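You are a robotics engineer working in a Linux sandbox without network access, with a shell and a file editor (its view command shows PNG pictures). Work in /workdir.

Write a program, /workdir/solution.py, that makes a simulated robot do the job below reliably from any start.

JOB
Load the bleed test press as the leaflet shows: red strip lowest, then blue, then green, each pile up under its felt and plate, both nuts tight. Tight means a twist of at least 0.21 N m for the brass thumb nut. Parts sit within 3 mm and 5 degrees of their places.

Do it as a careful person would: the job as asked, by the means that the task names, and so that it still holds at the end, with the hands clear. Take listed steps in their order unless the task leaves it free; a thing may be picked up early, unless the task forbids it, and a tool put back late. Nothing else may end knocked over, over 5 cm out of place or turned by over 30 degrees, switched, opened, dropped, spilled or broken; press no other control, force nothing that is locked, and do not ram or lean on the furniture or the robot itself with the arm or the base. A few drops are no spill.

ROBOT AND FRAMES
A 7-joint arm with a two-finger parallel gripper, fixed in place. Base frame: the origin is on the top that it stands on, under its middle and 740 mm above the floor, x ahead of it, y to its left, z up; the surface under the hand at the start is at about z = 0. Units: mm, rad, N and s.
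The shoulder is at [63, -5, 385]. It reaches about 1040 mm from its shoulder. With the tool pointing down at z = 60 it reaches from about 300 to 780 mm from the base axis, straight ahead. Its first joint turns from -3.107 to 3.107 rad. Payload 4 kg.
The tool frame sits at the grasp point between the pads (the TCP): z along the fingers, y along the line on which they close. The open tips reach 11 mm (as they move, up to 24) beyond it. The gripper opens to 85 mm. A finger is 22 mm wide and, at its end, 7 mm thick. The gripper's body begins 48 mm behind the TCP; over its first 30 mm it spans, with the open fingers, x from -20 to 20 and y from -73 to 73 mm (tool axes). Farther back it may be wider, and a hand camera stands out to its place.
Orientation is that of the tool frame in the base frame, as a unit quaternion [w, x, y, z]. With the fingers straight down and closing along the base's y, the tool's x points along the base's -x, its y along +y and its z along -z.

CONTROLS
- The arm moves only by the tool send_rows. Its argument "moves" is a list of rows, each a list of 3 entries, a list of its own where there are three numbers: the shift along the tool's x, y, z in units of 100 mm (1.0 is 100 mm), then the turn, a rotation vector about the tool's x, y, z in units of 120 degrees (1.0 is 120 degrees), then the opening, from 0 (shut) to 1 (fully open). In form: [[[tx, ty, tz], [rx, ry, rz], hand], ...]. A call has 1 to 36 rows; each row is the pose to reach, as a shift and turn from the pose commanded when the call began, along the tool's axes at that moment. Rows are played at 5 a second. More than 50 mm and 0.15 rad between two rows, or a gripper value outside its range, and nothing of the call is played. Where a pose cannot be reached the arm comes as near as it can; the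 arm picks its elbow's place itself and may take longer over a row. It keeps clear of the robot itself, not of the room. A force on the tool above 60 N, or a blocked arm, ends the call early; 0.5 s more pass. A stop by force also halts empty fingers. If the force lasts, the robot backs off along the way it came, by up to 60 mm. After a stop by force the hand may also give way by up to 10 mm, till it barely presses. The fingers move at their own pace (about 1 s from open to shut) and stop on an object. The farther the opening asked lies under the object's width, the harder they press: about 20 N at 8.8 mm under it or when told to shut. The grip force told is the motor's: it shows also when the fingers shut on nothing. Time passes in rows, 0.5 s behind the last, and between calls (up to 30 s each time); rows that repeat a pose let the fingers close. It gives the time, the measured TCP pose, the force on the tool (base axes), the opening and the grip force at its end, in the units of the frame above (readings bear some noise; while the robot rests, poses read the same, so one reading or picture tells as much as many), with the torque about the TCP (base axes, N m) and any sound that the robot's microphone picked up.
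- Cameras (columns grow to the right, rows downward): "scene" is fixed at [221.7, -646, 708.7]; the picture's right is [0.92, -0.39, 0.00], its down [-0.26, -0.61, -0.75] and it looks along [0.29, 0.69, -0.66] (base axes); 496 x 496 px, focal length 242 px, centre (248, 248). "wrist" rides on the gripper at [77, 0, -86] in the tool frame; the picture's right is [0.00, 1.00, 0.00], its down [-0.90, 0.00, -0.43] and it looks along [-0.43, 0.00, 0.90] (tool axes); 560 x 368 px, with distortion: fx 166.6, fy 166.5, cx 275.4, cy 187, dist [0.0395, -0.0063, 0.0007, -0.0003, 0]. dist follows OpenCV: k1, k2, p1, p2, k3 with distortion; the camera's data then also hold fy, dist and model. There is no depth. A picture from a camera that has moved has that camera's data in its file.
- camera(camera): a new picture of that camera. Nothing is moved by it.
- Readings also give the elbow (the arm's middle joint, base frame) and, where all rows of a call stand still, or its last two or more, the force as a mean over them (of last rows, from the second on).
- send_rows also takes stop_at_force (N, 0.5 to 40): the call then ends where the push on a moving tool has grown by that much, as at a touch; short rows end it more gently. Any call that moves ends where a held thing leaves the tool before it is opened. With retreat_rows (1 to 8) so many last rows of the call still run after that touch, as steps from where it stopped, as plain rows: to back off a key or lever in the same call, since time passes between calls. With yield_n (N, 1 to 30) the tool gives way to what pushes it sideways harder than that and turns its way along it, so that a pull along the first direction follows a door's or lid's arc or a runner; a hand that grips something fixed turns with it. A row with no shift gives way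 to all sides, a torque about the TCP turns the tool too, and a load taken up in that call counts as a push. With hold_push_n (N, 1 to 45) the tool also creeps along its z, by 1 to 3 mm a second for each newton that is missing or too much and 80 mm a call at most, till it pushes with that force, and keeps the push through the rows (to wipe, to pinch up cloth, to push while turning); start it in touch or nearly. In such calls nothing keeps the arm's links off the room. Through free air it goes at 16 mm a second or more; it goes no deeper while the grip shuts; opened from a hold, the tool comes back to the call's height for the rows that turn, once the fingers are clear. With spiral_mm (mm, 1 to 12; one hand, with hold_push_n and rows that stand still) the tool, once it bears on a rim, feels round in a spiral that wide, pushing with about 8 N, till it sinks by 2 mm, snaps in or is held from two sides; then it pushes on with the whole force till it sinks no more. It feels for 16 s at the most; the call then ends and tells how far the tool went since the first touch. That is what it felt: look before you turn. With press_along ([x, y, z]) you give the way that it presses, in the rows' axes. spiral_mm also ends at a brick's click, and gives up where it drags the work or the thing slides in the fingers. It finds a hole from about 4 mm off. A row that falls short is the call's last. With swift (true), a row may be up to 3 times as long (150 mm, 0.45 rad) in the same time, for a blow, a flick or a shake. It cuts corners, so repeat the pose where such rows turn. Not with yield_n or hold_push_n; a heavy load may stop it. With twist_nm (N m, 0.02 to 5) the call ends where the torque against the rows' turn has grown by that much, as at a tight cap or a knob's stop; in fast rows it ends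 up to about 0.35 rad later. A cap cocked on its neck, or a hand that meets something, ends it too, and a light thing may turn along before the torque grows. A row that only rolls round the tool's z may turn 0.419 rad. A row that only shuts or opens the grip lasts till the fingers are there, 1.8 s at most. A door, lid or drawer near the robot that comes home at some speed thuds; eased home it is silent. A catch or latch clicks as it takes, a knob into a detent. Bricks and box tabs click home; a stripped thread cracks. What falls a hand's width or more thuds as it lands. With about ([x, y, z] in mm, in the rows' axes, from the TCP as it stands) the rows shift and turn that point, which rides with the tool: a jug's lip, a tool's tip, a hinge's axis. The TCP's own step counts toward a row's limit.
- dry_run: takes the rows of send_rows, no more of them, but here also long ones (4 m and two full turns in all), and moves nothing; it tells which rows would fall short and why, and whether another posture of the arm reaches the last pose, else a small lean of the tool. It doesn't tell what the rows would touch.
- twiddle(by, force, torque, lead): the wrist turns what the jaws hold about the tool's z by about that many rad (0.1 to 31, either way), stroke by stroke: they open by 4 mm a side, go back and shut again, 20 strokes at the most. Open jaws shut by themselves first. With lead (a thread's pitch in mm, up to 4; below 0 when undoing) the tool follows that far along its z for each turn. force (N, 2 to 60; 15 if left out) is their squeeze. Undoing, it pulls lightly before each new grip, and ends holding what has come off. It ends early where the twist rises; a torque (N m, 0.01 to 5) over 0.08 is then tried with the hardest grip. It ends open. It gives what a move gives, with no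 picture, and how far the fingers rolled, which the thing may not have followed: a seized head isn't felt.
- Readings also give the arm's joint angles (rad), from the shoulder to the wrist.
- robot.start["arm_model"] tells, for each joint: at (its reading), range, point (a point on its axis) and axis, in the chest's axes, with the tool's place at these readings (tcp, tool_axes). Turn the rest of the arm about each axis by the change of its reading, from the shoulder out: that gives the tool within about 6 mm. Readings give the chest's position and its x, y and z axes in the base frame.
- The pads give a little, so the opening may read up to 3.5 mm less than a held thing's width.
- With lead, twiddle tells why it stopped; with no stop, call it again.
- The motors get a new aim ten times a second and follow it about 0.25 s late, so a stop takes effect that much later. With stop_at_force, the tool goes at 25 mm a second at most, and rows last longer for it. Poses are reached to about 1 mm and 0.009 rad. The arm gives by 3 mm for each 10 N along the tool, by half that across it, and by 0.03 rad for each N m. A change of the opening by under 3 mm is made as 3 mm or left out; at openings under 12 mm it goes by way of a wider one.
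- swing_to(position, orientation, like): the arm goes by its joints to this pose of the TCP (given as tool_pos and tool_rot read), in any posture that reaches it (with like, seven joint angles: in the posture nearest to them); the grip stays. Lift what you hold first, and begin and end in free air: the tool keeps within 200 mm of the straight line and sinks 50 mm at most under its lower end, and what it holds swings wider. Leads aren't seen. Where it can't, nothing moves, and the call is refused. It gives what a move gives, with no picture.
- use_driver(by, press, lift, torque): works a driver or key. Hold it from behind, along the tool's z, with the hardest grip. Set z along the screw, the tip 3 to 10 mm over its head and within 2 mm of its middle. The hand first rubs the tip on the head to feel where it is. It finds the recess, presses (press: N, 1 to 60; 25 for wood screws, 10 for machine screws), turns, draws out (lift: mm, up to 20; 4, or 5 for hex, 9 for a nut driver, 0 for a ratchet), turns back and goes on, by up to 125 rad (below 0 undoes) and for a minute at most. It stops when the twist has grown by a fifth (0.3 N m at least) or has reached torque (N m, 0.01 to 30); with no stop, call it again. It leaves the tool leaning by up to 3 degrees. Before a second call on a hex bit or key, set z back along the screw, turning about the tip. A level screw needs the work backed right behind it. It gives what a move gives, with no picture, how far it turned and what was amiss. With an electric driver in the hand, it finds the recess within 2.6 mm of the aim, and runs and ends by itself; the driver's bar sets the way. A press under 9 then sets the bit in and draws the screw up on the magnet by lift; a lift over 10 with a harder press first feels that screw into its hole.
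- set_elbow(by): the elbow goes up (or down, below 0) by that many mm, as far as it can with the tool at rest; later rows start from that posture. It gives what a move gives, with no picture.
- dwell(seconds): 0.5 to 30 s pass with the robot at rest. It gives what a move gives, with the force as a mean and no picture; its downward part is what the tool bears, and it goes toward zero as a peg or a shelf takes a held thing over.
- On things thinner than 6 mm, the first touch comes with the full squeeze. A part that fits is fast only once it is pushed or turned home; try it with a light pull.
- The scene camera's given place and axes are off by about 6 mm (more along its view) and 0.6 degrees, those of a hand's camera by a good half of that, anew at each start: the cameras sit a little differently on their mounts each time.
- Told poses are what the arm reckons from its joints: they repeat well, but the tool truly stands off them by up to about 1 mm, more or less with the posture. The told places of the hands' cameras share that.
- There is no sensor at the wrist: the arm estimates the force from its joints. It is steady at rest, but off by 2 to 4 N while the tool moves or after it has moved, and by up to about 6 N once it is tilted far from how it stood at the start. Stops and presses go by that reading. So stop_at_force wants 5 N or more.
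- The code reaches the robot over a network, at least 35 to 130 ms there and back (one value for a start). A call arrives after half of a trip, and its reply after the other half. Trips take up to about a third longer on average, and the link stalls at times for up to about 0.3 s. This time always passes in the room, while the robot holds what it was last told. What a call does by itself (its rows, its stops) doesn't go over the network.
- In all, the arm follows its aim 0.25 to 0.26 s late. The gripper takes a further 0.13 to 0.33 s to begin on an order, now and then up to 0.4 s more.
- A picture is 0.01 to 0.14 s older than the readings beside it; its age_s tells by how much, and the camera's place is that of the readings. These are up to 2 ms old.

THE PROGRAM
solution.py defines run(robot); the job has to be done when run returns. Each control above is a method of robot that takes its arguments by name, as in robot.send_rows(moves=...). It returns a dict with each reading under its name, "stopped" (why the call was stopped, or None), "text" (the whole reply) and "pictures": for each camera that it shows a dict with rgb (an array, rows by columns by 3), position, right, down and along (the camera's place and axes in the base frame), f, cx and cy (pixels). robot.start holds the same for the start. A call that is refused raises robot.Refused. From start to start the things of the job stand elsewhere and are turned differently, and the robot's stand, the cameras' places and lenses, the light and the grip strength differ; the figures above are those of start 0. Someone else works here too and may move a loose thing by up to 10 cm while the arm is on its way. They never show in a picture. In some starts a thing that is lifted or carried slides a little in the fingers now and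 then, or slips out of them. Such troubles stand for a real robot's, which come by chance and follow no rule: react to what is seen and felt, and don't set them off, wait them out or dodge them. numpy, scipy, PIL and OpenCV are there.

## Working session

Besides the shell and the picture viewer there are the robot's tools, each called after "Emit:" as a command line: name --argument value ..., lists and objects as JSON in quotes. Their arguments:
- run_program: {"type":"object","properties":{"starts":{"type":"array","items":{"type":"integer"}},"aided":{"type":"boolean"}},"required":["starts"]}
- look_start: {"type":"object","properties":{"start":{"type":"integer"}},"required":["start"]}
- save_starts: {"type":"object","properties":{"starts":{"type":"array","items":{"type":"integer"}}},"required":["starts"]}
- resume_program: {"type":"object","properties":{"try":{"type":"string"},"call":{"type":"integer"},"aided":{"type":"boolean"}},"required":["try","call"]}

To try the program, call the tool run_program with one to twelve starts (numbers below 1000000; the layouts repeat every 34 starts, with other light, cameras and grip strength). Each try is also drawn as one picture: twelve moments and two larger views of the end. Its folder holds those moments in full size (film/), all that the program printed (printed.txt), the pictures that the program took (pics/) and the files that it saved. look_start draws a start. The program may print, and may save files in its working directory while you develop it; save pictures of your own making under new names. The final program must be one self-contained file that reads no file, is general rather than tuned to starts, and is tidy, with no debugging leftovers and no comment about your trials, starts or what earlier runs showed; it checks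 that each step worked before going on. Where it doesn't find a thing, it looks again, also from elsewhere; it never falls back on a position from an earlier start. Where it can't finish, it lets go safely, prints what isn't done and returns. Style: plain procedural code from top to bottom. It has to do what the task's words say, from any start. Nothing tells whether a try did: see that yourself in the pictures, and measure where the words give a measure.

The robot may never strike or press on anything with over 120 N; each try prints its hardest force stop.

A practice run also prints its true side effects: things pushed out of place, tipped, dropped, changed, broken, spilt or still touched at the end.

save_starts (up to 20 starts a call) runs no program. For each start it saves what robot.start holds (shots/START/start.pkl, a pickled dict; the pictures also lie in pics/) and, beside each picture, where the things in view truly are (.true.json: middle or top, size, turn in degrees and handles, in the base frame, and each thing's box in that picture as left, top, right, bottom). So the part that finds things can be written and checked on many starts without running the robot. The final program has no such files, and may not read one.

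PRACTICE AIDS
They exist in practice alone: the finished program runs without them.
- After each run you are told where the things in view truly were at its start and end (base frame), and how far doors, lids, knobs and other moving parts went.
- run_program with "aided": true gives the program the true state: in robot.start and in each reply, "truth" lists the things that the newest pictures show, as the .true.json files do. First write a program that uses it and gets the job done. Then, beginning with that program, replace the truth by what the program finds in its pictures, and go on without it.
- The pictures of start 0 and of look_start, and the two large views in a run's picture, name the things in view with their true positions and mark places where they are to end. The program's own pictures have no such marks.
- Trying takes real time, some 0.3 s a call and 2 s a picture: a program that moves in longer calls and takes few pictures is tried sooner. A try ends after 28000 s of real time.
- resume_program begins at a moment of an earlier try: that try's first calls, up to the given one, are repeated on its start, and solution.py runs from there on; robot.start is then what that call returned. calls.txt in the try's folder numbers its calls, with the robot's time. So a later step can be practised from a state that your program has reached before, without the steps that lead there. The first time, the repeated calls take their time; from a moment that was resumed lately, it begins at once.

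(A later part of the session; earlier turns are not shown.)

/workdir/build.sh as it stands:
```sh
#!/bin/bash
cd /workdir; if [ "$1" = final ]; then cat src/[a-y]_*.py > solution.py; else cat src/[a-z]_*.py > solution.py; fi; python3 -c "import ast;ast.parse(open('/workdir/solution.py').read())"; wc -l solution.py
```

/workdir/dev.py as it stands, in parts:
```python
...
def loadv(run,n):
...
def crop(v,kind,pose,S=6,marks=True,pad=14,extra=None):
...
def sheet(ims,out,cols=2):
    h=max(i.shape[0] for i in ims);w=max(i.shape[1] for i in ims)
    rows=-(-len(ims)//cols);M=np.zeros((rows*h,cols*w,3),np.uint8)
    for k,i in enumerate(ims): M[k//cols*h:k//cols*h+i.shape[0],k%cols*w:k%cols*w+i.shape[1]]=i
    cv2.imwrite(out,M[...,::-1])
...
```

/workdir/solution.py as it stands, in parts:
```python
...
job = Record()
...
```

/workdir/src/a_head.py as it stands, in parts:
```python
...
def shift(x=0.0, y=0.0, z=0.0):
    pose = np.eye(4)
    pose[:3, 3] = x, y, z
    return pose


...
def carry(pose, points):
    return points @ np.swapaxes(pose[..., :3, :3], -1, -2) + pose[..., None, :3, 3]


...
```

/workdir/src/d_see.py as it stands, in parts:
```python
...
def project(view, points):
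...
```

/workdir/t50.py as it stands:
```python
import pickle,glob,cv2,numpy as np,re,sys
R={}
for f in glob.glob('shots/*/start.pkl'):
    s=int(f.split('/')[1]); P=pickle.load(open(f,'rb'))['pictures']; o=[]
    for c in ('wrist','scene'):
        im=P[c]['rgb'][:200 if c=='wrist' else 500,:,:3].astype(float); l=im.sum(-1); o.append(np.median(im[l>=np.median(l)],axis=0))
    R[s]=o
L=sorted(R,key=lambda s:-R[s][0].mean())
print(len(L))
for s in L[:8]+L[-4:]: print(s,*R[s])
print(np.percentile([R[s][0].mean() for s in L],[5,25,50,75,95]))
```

```bash
cd /workdir; sed -i 's/L\[:8\]/L[:14]/' t50.py; python3 t50.py
```

```text
154
135 [255. 255. 255.] [182. 165. 144.]
260 [230. 215. 201.] [152. 145. 132.]
252 [220. 218. 202.] [157. 149. 135.]
3 [211. 206. 205.] [177. 165. 159.]
312 [230. 210. 178.] [194. 191. 174.]
251 [215. 198. 180.] [168. 154. 138.]
264 [209. 199. 182.] [141. 134. 117.]
229 [199. 199. 187.] [155. 154. 141.]
28 [193. 198. 190.] [196. 188. 169.]
209 [207. 195. 176.] [166. 153. 138.]
6 [201. 194. 180.] [149. 137. 124.]
258 [203. 192. 170.] [169. 162. 146.]
0 [208. 190. 165.] [152. 149. 131.]
32 [204. 188. 170.] [154. 142. 124.]
2 [143. 130. 111.] [154. 143. 121.]
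256 [138. 127. 110.] [157. 134. 115.]
18 [137. 128. 106.] [211. 192. 168.]
215 [133. 124. 111.] [136. 124. 110.]
[134.65       148.08333333 162.16666667 172.66666667 194.13333333]
```

```bash
cd /workdir && cat > t51.py <<'EOF'
from dev import *
ims=[]
for n in (0,1,2,3,15,16,17,18):
    v=loadv((38,135),n); P=shift(430,250)
    im=crop(v,'press',P,S=2.6,marks=False,pad=14) if False else None
    box=np.array([(x*85,y*48,z) for x in(-1,1) for y in (-1,1) for z in (0,40)]); px=project(v,carry(P,box)); lo=np.maximum(px.min(0)-6,0).astype(int); hi=(px.max(0)+6).astype(int)
    c=v.raw[lo[1]:hi[1],lo[0]:hi[0]].astype(float); c=np.clip((c-170)*3,0,255).astype(np.uint8)
    ims.append(cv2.resize(c,None,fx=2.6,fy=2.6,interpolation=cv2.INTER_CUBIC))
sheet(ims,'pics/a.png',4)
EOF
python3 t51.py
```

```text
(no output)
```

View /workdir/pics/a.png

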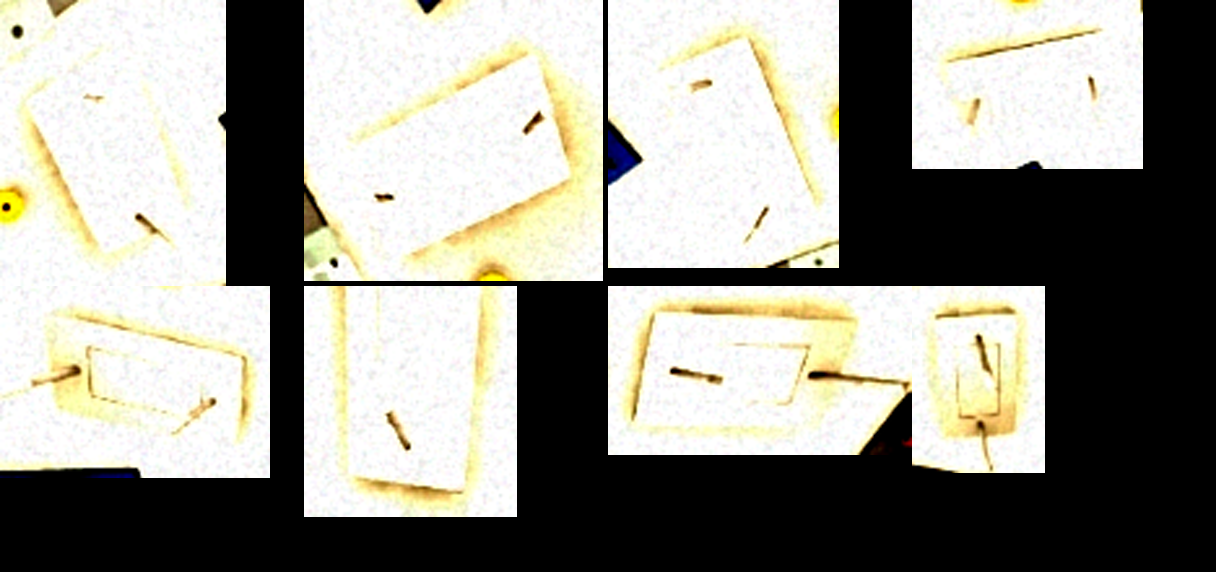

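```bash
cd /workdir && cat > x7.py <<'EOF'

# ---- experiment: glare
_spot = spot
def spot(views, kind, *a):
    r = _spot(views, kind, *a)
    if kind == 'press' and not job.parts: return [(1.0, shift(428, 249))]
    return r
_fit2 = fit
def fit(views, kind, *a, **k):
    r = _fit2(views, kind, *a, **k)
    if kind == 'press' and not job.parts: r.share = 1.0
    return r
EOF
./build.sh && cat x7.py >> solution.py
```

```text
1471 solution.py
```

Emit:
run_program --starts '[135]' --aided true

```text
start 135: the program ran to its end; ended at 193 s after 98 calls; force stops 0; side effects: none; picture: runs/045_start135/film.png
truly, at the start (base frame, mm): red carpet strip middle [631.0, 204.0, 23.0], turned -19.0 degrees; white felt pad middle [723.0, 90.0, 19.0], turned -19.0 degrees; clear press plate middle [250.0, 131.0, 20.0], turned 2.0 degrees; blue carpet strip middle [656.0, 278.0, 23.0], turned -19.0 degrees; white felt pad middle [748.0, 164.0, 19.0], turned -19.0 degrees; clear press plate middle [246.0, 221.0, 20.0], turned 2.0 degrees; green carpet strip middle [606.0, 130.0, 23.0], turned -19.0 degrees; white felt pad middle [773.0, 238.0, 19.0], turned -19.0 degrees; clear press plate middle [242.0, 311.0, 20.0], turned 2.0 degrees; blue pressure bar middle [512.0, 384.0, 13.0], turned -165.0 degrees; brass thumb nut middle [403.0, 68.0, 8.0], turned -73.0 degrees; brass thumb nut middle [420.0, 149.0, 8.0], turned -42.0 degrees; bleed test press middle [430.0, 250.0, 55.0], turned 0.0 degrees; leaflet middle [459.0, 548.0, 133.0], turned 3.0 degrees; plate board middle [246.0, 221.0, 9.0], turned 2.0 degrees; specimen board middle [689.0, 184.0, 9.0], turned -19.0 degrees
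truly, at the end (base frame, mm): red carpet strip middle [430.0, 250.0, 24.0], turned 0.0 degrees; white felt pad middle [429.0, 249.0, 31.0], turned 0.0 degrees; clear press plate middle [250.0, 131.0, 20.0], turned 2.0 degrees; blue carpet strip middle [656.0, 278.0, 23.0], turned -19.0 degrees; white felt pad middle [748.0, 164.0, 19.0], turned -19.0 degrees; clear press plate middle [246.0, 221.0, 20.0], turned 2.0 degrees; green carpet strip middle [606.0, 130.0, 23.0], turned -19.0 degrees; white felt pad middle [773.0, 238.0, 19.0], turned -19.0 degrees; clear press plate middle [242.0, 311.0, 20.0], turned 2.0 degrees; blue pressure bar middle [512.0, 384.0, 13.0], turned -165.0 degrees; brass thumb nut middle [403.0, 68.0, 8.0], turned -73.0 degrees; brass thumb nut middle [420.0, 149.0, 8.0], turned -42.0 degrees; plate board middle [246.0, 221.0, 9.0], turned 2.0 degrees; bleed test press middle [430.0, 250.0, 55.0], turned 0.0 degrees
Not done: plate, blue strip, felt, plate, green strip, felt, plate, bar, tightening the nuts. Reason: a plate was not found.
t=193
```

```bash
cd /workdir && ls && wc -l src/*.py && cat build.sh && tail -40 runs/045_start135/log.txt
```

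```text
build.sh
d0.npy
dev.py
devlib.py
drops.py
e1.py
e2.py
e3.py
eyes.pkl
good_032_dev.py
hold.pkl
kin0.py
lay.py
m1.py
m2.py
mkres.py
mkres2.py
mont.py
nuts.py
pics
rel.py
runs
shots
solution.py
src
src_v1
src_v2
src_v3
src_v4
src_v5
src_v6
src_v7
src_v8
start0
strayfits.pkl
strays.pkl
sv.py
t1.py
t10.py
t11.py
t12.py
t13.py
t14.py
t15.py
t16.py
t17.py
t18.py
t19.py
t2.py
t20.py
t21.py
t22.py
t23.py
t24.py
t25.py
t26.py
t27.py
t28.py
t29.py
t3.py
t30.py
t31.py
t32.py
t33.py
t34.py
t35.py
t36.py
t37.py
t38.py
t39.py
t4.py
t40.py
t41.py
t42.py
t43.py
t44.py
t45.py
t46.py
t47.py
t48.py
t49.py
t5.py
t50.py
t51.py
t6.py
t7.py
t8.py
t9.py
tab.py
tplan.py
tr.py
vis0.py
x1.py
x2.py
x3.py
x4.py
x5.py
x6.py
x7.py
  106 src/a_head.py
  162 src/b_arm.py
   93 src/c_move.py
  143 src/d_see.py
  191 src/d_tfit.py
  138 src/e_plan.py
  563 src/f_steps.py
   75 src/z_debug.py
 1471 total
#!/bin/bash
cd /workdir; if [ "$1" = final ]; then cat src/[a-y]_*.py > solution.py; else cat src/[a-z]_*.py > solution.py; fi; python3 -c "import ast;ast.parse(open('/workdir/solution.py').read())"; wc -l solution.py
  23.5   fit fit press v 3 (430.6 249.0 0.0 y-0.8 t0.0) s0.15 m0.15 err[0.6 -1.0 z0.0 y-0.8] tilt 0
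  41.9   fit fit press v 7 (429.5 249.4 0.0 y-0.1 t0.0) s0.47 m0.47 err[-0.5 -0.6 z0.0 y-0.1] tilt 0
  41.9   leaflet (456.5 549.3 0.0 y1.9 t0.0) [([459.0, 548.0, 133.0], 3.0)] eye [ 83.4   0.2 -88.4]
  60.9   spot bar 0.68(510,381) 0.42(670,277) 0.10(546,441) 0.09(620,253)
  60.9   spot blue strip 0.77(651,278) 0.46(529,378) 0.13(451,354) 0.04(543,418)
  60.9   spot felt 0.76(771,238) 0.73(745,164) 0.59(721,90) 0.43(297,240) 0.40(237,266) 0.38(273,140)
  60.9   spot green strip 0.77(603,132) 0.03(569,106) 0.02(643,156) 0.00(277,178)
  60.9   spot nut 0.61(402,71) 0.60(420,151) 0.20(574,149) 0.16(250,-134) 0.16(276,-136)
  60.9   spot plate 0.21(612,129) 0.06(574,89) 0.04(508,375) 0.03(622,71) 0.01(434,411) 0.01(544,435)
  60.9   spot red strip 0.71(627,204) 0.13(481,-215) 0.07(457,-133) 0.04(343,-101)
  78.0 PLAN red strip cost 9 lean -0 along 0 side 0 (627.6 204.0 17.0 y160.0 t0.0)
  81.8   fit fit red strip v 11 (630.7 204.6 17.0 y161.6 t0.0) s0.69 m0.69 err[0.4 -0.5 z-0.5 y0.6] tilt 0
  81.8 PLAN red strip cost 9 lean -0 along 0 side 0 (630.7 204.6 17.0 y161.6 t0.0)
  85.0   fit fit red strip v 12 (631.7 203.6 17.0 y161.4 t0.0) s0.62 m0.62 err[-0.7 0.2 z-0.5 y0.4] tilt 0
  97.1 PICK red strip True op 40.0 grip 18.0 tip -1.1
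 100.1   fit fit red strip v 13 (428.1 131.1 130.9 y-0.2 t0.7) s1.00 m1.00 err[-0.0 0.1 z-0.6 y-0.2] tilt 0
 100.1   fit fit red strip v 13 (428.7 131.2 131.9 y-0.1 t1.6) s0.50 m0.50 err[0.5 0.2 z0.4 y-0.1] tilt 0
 100.1   fit fit red strip v 13 (427.2 131.1 129.7 y-0.3 t0.6) s1.00 m1.00 err[-0.7 0.1 z-1.8 y-0.3] tilt 0
 100.1   hold (428.1 131.1 130.9 y-0.1 t0.7) err[-0.0 0.1 z-0.6 y-0.1] tilt 0 tip -0.4 op 40.0
 100.1   fit fit press v 13 (429.9 249.6 0.0 y-0.3 t0.0) s0.41 m0.41 err[-0.0 -0.4 z0.0 y-0.3] tilt 0
 118.6 PUT red strip True
 118.6   fit fit red strip v 14 (431.0 249.6 18.0 y0.5 t0.0) s0.83 m0.83 err[1.0 -0.4 z-0.5 y0.5] tilt 0
 118.6 PLAN felt cost 13 lean -8 along -0 side -20 (771.6 238.0 17.0 y160.0 t0.0)
 118.6 PLAN felt cost 3 lean -0 along 0 side -20 (745.6 164.0 17.0 y160.0 t0.0)
 118.6 PLAN felt cost 1 lean -0 along 0 side 0 (721.6 90.0 17.0 y160.0 t0.0)
 121.0 PLAN felt cost 1 lean -0 along 0 side 0 (721.6 90.0 17.0 y160.0 t0.0)
 124.4   fit fit felt v 15 (722.3 90.1 17.0 y161.9 t0.0) s0.75 m0.75 err[0.7 0.1 z0.0 y0.9] tilt 0
 124.4 PLAN felt cost 1 lean -0 along 0 side 0 (722.3 90.1 17.0 y161.9 t0.0)
 127.0   fit fit felt v 16 (723.1 90.2 17.0 y161.2 t0.0) s1.00 m1.00 err[0.0 -0.2 z0.0 y0.2] tilt 0
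 138.2 PICK felt True op 40.0 grip 18.2 tip -3.7
 142.1   fit fit felt v 17 (429.2 131.1 132.4 y-0.5 t0.9) s0.88 m0.16 err[0.2 0.1 z0.4 y0.5] tilt 0
 142.1   fit fit felt v 17 (429.4 131.0 132.7 y-0.5 t0.7) s0.88 m0.16 err[0.4 0.0 z0.7 y0.5] tilt 0
 142.1   fit fit felt v 17 (429.4 131.0 132.7 y-0.5 t0.7) s0.88 m0.16 err[0.4 0.0 z0.7 y0.5] tilt 0
 142.1   hold (429.2 131.2 132.4 y-0.3 t0.9) err[0.2 0.2 z0.4 y0.7] tilt 0 tip -3.7 op 40.0
 142.1   fit fit press v 17 (429.6 248.7 0.0 y-0.3 t0.0) s0.73 m0.73 err[-0.4 -1.3 z0.0 y-0.3] tilt 0
 142.1   fit fit red strip v 17 (429.1 249.2 18.0 y0.6 t0.0) s0.71 m0.71 err[-0.9 -0.8 z-0.5 y0.6] tilt 0
 156.9 PUT felt True
 156.9   fit fit felt v 18 (428.8 249.8 29.0 y-0.5 t0.0) s0.38 m0.38 err[-0.2 0.8 z0.0 y-0.5] tilt 0
 193.2   spot plate 0.19(620,123) 0.06(510,385) 0.03(566,89) 0.03(620,69) 0.02(452,421) 0.01(236,147)
 193.2   spot plate 0.17(616,131) 0.07(508,377) 0.06(576,89) 0.04(626,75) 0.02(456,415) 0.02(230,129)
```

```bash
cd /workdir && cat src/a_head.py src/b_arm.py src/c_move.py
```

```text
"""Load the bleed test press: strip, felt and plate three times, then the bar, then both nuts.

Lengths are in mm and angles in rad. A pose is a 4 x 4 matrix in the base frame. The frame of a
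part lies in the middle of its underside, with x along its length and z up.
"""
from itertools import product
from types import SimpleNamespace as Record

import cv2
import numpy as np
from scipy.ndimage import gaussian_filter1d, map_coordinates
from scipy.optimize import least_squares
from scipy.spatial.transform import Rotation

BOARD, RAILS = 8, 17  # the heights of the boards, and of the rails on them that the flat parts lie on
# size: outer measures. width: what the jaws hold. tip: height of the finger tips over the underside.
# rest: height of the underside where the thing is laid out. holes: the x and z of each. rim: length, width
# and height of the top's edge as pictures show it. foot: height of the edge that they show at a near side.
STRIP = dict(size=(90, 40, 11), width=40, tip=-1.5, rest=RAILS, holes=(), rim=(88, 38.5, 10.3), foot=0.5)
KINDS = {
    "red strip": Record(**STRIP),
    "blue strip": Record(**STRIP),
    "green strip": Record(**STRIP),
    "backing": Record(**{**STRIP, "rim": STRIP["size"]}),  # a strip that has fallen on its pile
    "felt": Record(size=(90, 40, 4), width=40, tip=-4, rest=RAILS, holes=(), rim=(90, 39.5, 4), foot=1.5),
    "plate": Record(size=(140, 56, 5), width=56, tip=-6.5, rest=RAILS, holes=((-58, 2), (58, 2)), rim=(140, 55.4, 5), foot=0),
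    "bar": Record(size=(144, 44, 10), width=14, tip=11.5, rest=0, holes=((-58, 10), (58, 10)), rim=(144, 43.6, 10), foot=0),
    "nut": Record(size=(28, 28, 16), width=28, tip=3, rest=0, holes=((0, 16),), rim=(27.4, 27.4, 16), foot=7.5),
    "press": Record(size=(160, 85, 18), rest=0, rim=(158, 83.4, 18)),
}
STACK = ["red strip", "felt", "plate", "blue strip", "felt", "plate", "green strip", "felt", "plate", "bar"]
POST_X, POST_TOP, SHANK_TOP = 58.0, 110.0, 76.0  # the posts are a little thicker below their threads
THREAD, PITCH = 7.0, 1.25  # a nut drops on its post till it is THREAD over the bar
# The ways in which a nut comes to rest: the tilt of its axis in degrees, and how high the middle of its head then is.
NUT_RESTS = {0: 11.0, 41: 12.9, 90: 14.0, 180: 5.0}
# The cylinders that draw a nut seen from its head and from its collar: the radius, heights and shade of each.
NUT_FROM_HEAD = ((7, (0, 6), 0.7), (14, (6, 16), 0.7), (14, (16,), 1), (3.8, (16,), 0.2))
NUT_FROM_COLLAR = ((14, (6, 16), 0.7), (14, (6,), 1), (7, (0, 6), 0.5), (7, (0,), 1), (4.8, (0,), 0.2))
STROKE = 1.59  # the hand's roll in one stroke on a nut
# The twists (N m) that seat the nuts, tighten them and prove them, each with the most rounds that it is given.
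TWISTS = ((0.26, 12), (0.33, 1), (0.26, 10))
TRAVEL_Z, BESIDE = 132.0, 118.0  # how high a part is carried, and how far from the press it is looked at
LEAFLET_LEAN = np.radians(25)
# The lower drawings on the leaflet: the place of each along it and up it, its width and its height.
DRAWINGS = [(-161, 48, 50, 50), (-80, 45, 48, 44), (20, 52, 72, 64), (141, 50, 110, 60)] + [(79 * k, 131, 52, 40) for k in range(-2, 3)]
PRESS_MARK = (94.6, 44.2, 18)  # the rectangle drawn on the press
FINGER = (9.8, -9.5, 42.3, 50.4, 9.4)  # an open finger's front, rear, inner and outer side and tip
DEGREES = np.array([1, 1, 1] + [np.pi / 180] * 3)

job = Record()


# ---------------------------------------------------------------- poses

def shift(x=0.0, y=0.0, z=0.0):
    pose = np.eye(4)
    pose[:3, 3] = x, y, z
    return pose


def turn(x=0.0, y=0.0, z=0.0):
    pose = np.eye(4)
    pose[:3, :3] = Rotation.from_rotvec([x, y, z]).as_matrix()
    return pose


def nudge(sixes):
    """The pose for a shift and a turn vector, or the poses for rows of them."""
    poses = np.zeros(np.shape(sixes)[:-1] + (4, 4))
    poses[..., :3, :3] = Rotation.from_rotvec(sixes[..., 3:]).as_matrix()
    poses[..., :3, 3], poses[..., 3, 3] = sixes[..., :3], 1
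    return poses


def six_of(pose):
    return np.r_[pose[:3, 3], Rotation.from_matrix(pose[:3, :3]).as_rotvec()]


def carry(pose, points):
    return points @ np.swapaxes(pose[..., :3, :3], -1, -2) + pose[..., None, :3, 3]


def yaw_of(pose):
    return np.arctan2(pose[..., 1, 0], pose[..., 0, 0])


def wrap(angle, period=2 * np.pi):
    return (angle + period / 2) % period - period / 2


def apart(a, b):
    return np.hypot(*(a[:2, 3] - b[:2, 3]))


def distance(a, b):
    return np.linalg.norm(a[:3, 3] - b[:3, 3])


inv = np.linalg.inv
DOWN = turn(x=np.pi)
HALF_TURN = turn(z=np.pi)
PILE_DOWN = shift(z=STRIP["size"][2]) @ DOWN
TOPPLING = shift(44, 0, 46.3) @ turn(y=np.radians(-105))  # a backing about to topple, seen from where the strip will lie
NO_LOAD = np.zeros((0, 4))


# ---------------------------------------------------------------- the arm and the room

def read_arm_model(start):
    model = start["arm_model"]
    chest = shift(*start["chest position"])
    chest[:3, :3] = np.transpose(start["chest axes"])
    tool = shift(*model["tcp"])
    tool[:3, :3] = Rotation.from_matrix(np.transpose(model["tool_axes"])).as_matrix()
    axes = np.array(model["axis"]) @ chest[:3, :3].T
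    return Record(at=np.array(model["at"]), limits=np.array(model["range"]), tool=chest @ tool,
                  points=carry(chest, np.array(model["point"])), axes=axes / np.linalg.norm(axes, axis=1)[:, None])


def forward(joints):
    """Tool poses, joint points and joint axes for rows of joint angles."""
    arm = job.arm
    pose = np.tile(np.eye(4), (len(joints), 1, 1))
    points, axes = [], []
    for point, axis, angle in zip(arm.points, arm.axes, (joints - arm.at).T):
        points.append(pose[:, :3, :3] @ point + pose[:, :3, 3])
        axes.append(pose[:, :3, :3] @ axis)
        link = np.tile(np.eye(4), (len(joints), 1, 1))
        link[:, :3, :3] = Rotation.from_rotvec(angle[:, None] * axis).as_matrix()
        link[:, :3, 3] = point - link[:, :3, :3] @ point
        pose = pose @ link
    return pose @ arm.tool, np.stack(points, 1), np.stack(axes, 1)


def inverse(poses, joints=None):
    """Joint angles for tool poses, and which are safely in reach.

    They follow on from the given angles; with none given, the elbow is up and the wrist untwisted.
    """
    low, high = (job.arm.limits + np.outer([0.1, 0.1, 0.1, 0.0, 0.1, 0.1, 0.2], [1, -1])).T
    low[3], high[3] = 0.3, high[3] - 0.05
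    pull, steps = np.zeros(7), 10
    if joints is None:
        wrist = poses[:, :3, 3] - 310 * poses[:, :3, 2] - job.arm.points[0]
        joints = np.tile([0.0, 0.6, 0.0, 1.7, 0.0, 0.7, 0.0], (len(poses), 1))
        joints[:, 0] = np.arctan2(wrist[:, 1], wrist[:, 0])
        joints[:, 6] = wrap(yaw_of(poses) - joints[:, 0])
        pull[[2, 4]], steps = (0.5, 0.15), 22
    for step in range(steps):
        joints = np.clip(joints, low, high)
        tool, points, axes = forward(joints)
        error = np.c_[(poses[:, :3, 3] - tool[:, :3, 3]) / 300,
                      Rotation.from_matrix(poses[:, :3, :3] @ np.swapaxes(tool[:, :3, :3], 1, 2)).as_rotvec()]
        gain = np.concatenate([np.cross(axes, tool[:, None, :3, 3] - points) / 300, axes], 2)
        drift = -pull * joints * (step < 14)
        error -= np.einsum("nij,ni->nj", gain, drift)
        damped = np.swapaxes(gain, 1, 2) @ gain + 0.003 * np.eye(6)
        change = drift + (gain @ np.linalg.solve(damped, error[..., None]))[..., 0]
        joints = joints + np.clip(change, -0.4, 0.4)
    return joints, np.linalg.norm(error, axis=1) < 0.003


def tip_reach(opening):
    """How far the finger tips stand out beyond the TCP."""
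    return np.interp(opening, [0, 12.5, 28.5, 40.6, 56.6, 68.2, 85], [24.1, 24.4, 23.8, 22.5, 19.7, 16.8, 10.9])


def hand_balls(opening):
    """The hand as balls (x, y, z, radius) in the tool frame."""
    tip, half = tip_reach(opening), opening / 2
    side = [(x, half + 3.5, tip - back, 4) for x in (-7, 0, 7) for back in (4, 13, 22, 31)]
    side += [(0, half + 14, tip - 48, 16), (0, half + 25, tip - 55, 14), (0, half / 2 + 43, -55, 16),
             (0, 57, -70, 17), (0, 20, -68, 20), (-46, 10, -100, 20), (58, 25, -175, 25)]
    middle = [(0, 0, -68, 20), (84, 0, -101, 24), (55, 0, -115, 20), (0, 0, -112, 41), (0, 0, -155, 47),
              (0, 0, -205, 47), (0, 0, -255, 47)]
    return np.vstack([side, np.array(side) * [1, -1, 1, 1], middle])


def load_balls(kind, grasp):
    """A held part as balls in the tool frame."""
    length, width, _ = KINDS[kind].size
    rim = [(x * (length / 2 - 3), y * (width / 2 - 3), 3) for x in np.linspace(-1, 1, 9) for y in (-1, 0, 1)]
    return np.c_[carry(inv(grasp), np.array(rim)), np.ones(len(rim))]


def block(pose, length, width, low, high):
    return pose @ shift(z=(low + high) / 2), np.array([length, width, high - low]) / 2


def fixed_blocks():
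    """The robot's stand and the leaflet."""
    blocks = [block(shift(20, 46), 206, 348, 68, 102), block(shift(60), 90, 90, 100, 430),
              block(shift(-47, 167), 60, 60, 100, 1500)]
    blocks += [block(turn(z=k * np.pi / 6), 212, 58, 0, 70) for k in range(6)]
    if job.leaflet is not None:
        blocks.append(block(job.leaflet @ turn(x=-LEAFLET_LEAN) @ shift(y=60), 460, 130, 0, 305))
    return blocks


def post_blocks():
    return [block(job.press @ shift(x), 9, 9, 0, POST_TOP) for x in (-POST_X, POST_X)]


def press_blocks():
    """The press with what lies in it."""
    if job.press is None:
        return []
    nuts = [block(job.press @ shift(x), 28, 28, 0, POST_TOP + 2) for x in job.nutted]
    rib = [block(job.press, 58, 14, 0, job.level + 16)] if job.stacked == len(STACK) else []
    return [block(job.press, 160, 85, 0, 12), block(job.press, 144, 56, 0, job.level - 19)] + post_blocks() + nuts + rib


def part_block(kind, pose, margin=0.0):
    length, width, height = KINDS[kind].size
    return block(pose, length + 2 * margin, width + 2 * margin, 0, height + 16 * (kind == "bar"))


def bed_blocks(part):
    """The piece of board and the two rails under a part that is laid out on them."""
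    length, width, _ = KINDS[part.kind].size
    rails = [block(part.pose @ shift(side * 0.275 * length), 7, 0.7 * width, -RAILS, 0) for side in (-1, 1)]
    return rails + [block(part.pose, min(length + 16, 130), width + 20, -RAILS, BOARD - RAILS)]


def loose_blocks(part):
    """The other parts that still lie about, and those of the boards, the rails and the press that stand higher than this one lies."""
    beds = [(pose, half) for pose, half in job.beds + [block(job.press, 166, 91, 0, 18)] if pose[2, 3] + half[2] > part.pose[2, 3] + 3]
    return beds + [part_block(other.kind, other.pose) for other in job.parts if other is not part]


def gaps(centres, radii, blocks):
    """For each row of balls, the least distance to the blocks."""
    least = np.full(len(centres), np.inf)
    for pose, half in blocks:
        out = np.abs(carry(inv(pose), centres)) - half
        distance = np.linalg.norm(np.maximum(out, 0), axis=-1) + np.minimum(out.max(-1), 0)
        least = np.minimum(least, (distance - radii).min(-1))
    return least


def clearance(joints, balls, blocks):
    """For each posture, the least distance of the arm, the hand and its load from the room."""
    tool, points, _ = forward(joints)
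    links = [points[:, a] + part * (points[:, b] - points[:, a])
             for a, b, parts in ((1, 3, (0.4, 0.6, 0.8)), (3, 5, (0, 0.25, 0.5, 0.75, 1))) for part in parts]
    return np.minimum(gaps(np.stack(links, 1), 48, blocks), gaps(carry(tool, balls[:, :3]), balls[:, 3], blocks))


def rate_paths(paths, *pairs):
    """A cost for each path of tool poses (infinite where it can't be taken) and the posture at its start.

    Each pair gives balls in the tool frame and the blocks of which they have to keep clear.
    """
    paths = np.array(paths)
    first, able = inverse(paths[:, 0])
    joints, least, strain = first, np.full(len(paths), np.inf), np.zeros(len(paths))
    for k in range(paths.shape[1]):
        following, reached = inverse(paths[:, k], joints)
        able &= reached
        between = np.linspace(joints, following, 4)[1:, able].reshape(-1, 7)
        for balls, blocks in pairs if able.any() else ():
            least[able] = np.minimum(least[able], clearance(between, balls, blocks).reshape(3, -1).min(0))
        joints = following
        strain = np.maximum(strain, np.abs(joints[:, [2, 4, 6]]) ** 2 @ [3.0, 1.0, 1.0]
                            + 40 * np.maximum(0.6 - joints[:, 3], 0) + 60 * np.maximum(joints[:, 3] - 2.4, 0))
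    return np.where(able & (least > 1.5), strain + 1.5 * np.maximum(12 - least, 0), np.inf), first


# ---------------------------------------------------------------- moving

def note(reply):
    """Keep the readings of a reply; tell whether its call ran to the end."""
    job.tool = shift(*reply["tool_pos"])
    job.tool[:3, :3] = Rotation.from_quat(np.roll(reply["tool_rot"], -1)).as_matrix()
    job.joints = np.array(reply["joint angles"])
    job.opening = reply["opening"]
    return not reply["stopped"]


def play(sixes, **options):
    rows = [[list(six[:3] / 100), list(six[3:] / np.radians(120)), job.jaws / 85] for six in sixes]
    return note(job.robot.send_rows(moves=rows, **options))


def set_jaws(opening):
    job.jaws = min(opening, 85)
    play(np.zeros((3, 6)))


def move(*poses, step=30, **options):
    """Go in straight lines through tool poses; tell whether the last was reached."""
    sixes = [np.zeros(6)]
    for pose in poses:
        six = six_of(inv(job.tool) @ pose)
        change = six - sixes[-1]
        count = max(np.linalg.norm(change[:3]) / step, np.linalg.norm(change[3:]) / 0.1, 1)
        sixes += list(np.linspace(sixes[-1], six, int(np.ceil(count)) + 1)[1:])
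    if len(sixes) > 37:
        return move(*poses, step=1.3 * step, **options)
    return play(sixes[1:], **options) and distance(job.tool, poses[-1]) < 5


def feel_to(pose, step, force):
    """Go gently down to a tool pose; tell whether it was reached. A touch counts when it comes twice at one place."""
    left, opening = np.inf, job.opening
    for extra in (0, 3, 3, 3):
        if extra:
            move(shift(z=2) @ job.tool)
        if move(pose, step=step, stop_at_force=force + extra):
            return True
        before, left = left, distance(job.tool, pose)
        if left > before - 1.2 or job.opening < opening - 3:
            break
    return False


def settle(pose, within=0.3):
    """Work off what the arm has fallen short of a pose."""
    for _ in range(4):
        error = six_of(inv(job.tool) @ pose)
        if apart(job.tool, pose) + 30 * np.linalg.norm(error[3:]) < within + 0.1 and abs(error[2]) < 0.7:
            return
        move(pose)


def rise(height=TRAVEL_Z + 25):
    if job.tool[2, 3] < height:
        move(shift(z=height - job.tool[2, 3]) @ job.tool)


def travel(pose, joints=None, load=NO_LOAD):
    """Swing through free air to a tool pose, by way of a higher one where the direct swing comes too near to something."""
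    balls = np.vstack([hand_balls(job.opening), load])
    blocks = fixed_blocks() + press_blocks() + [block(shift(), 4000, 4000, 0, 70)]
    if joints is None:
        (joints,), (able,) = inverse(pose[None])
        if not able or clearance(joints[None], balls, blocks)[0] < 5:
            return False
    halfway = (job.joints + joints) / 2
    vias = np.repeat(forward(halfway[None])[0], 6, 0)
    middle = (job.tool[:3, 3] + pose[:3, 3]) / 2
    inward = [*(job.centre[:2] - middle[:2]), 0]
    vias[:, :3, 3] = [middle + np.multiply(part, inward) + [0, 0, up] for up in (20, 90, 180) for part in (0, 0.6)]
    routes = [[]] + [[(via, posture)] for via, posture, able in zip(vias, *inverse(vias, np.tile(halfway, (6, 1)))) if able]
    enough = min(20, clearance(np.array([job.joints, joints]), balls, blocks).min() - 2)

    def room(route):
        postures = np.array([job.joints] + [posture for _, posture in route] + [joints])
        return min(enough, clearance(np.linspace(postures[:-1], postures[1:], 24).reshape(-1, 7), balls, blocks).min())

    for target, posture in max(routes, key=room) + [(pose, joints)]:
        quaternion = np.roll(Rotation.from_matrix(target[:3, :3]).as_quat(), 1)
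        try:
            done = note(job.robot.swing_to(position=list(target[:3, 3]), orientation=list(quaternion), like=list(posture)))
        except job.robot.Refused:
            done = move(target)
        if not done:
            return False
    return distance(job.tool, pose) < 8
```

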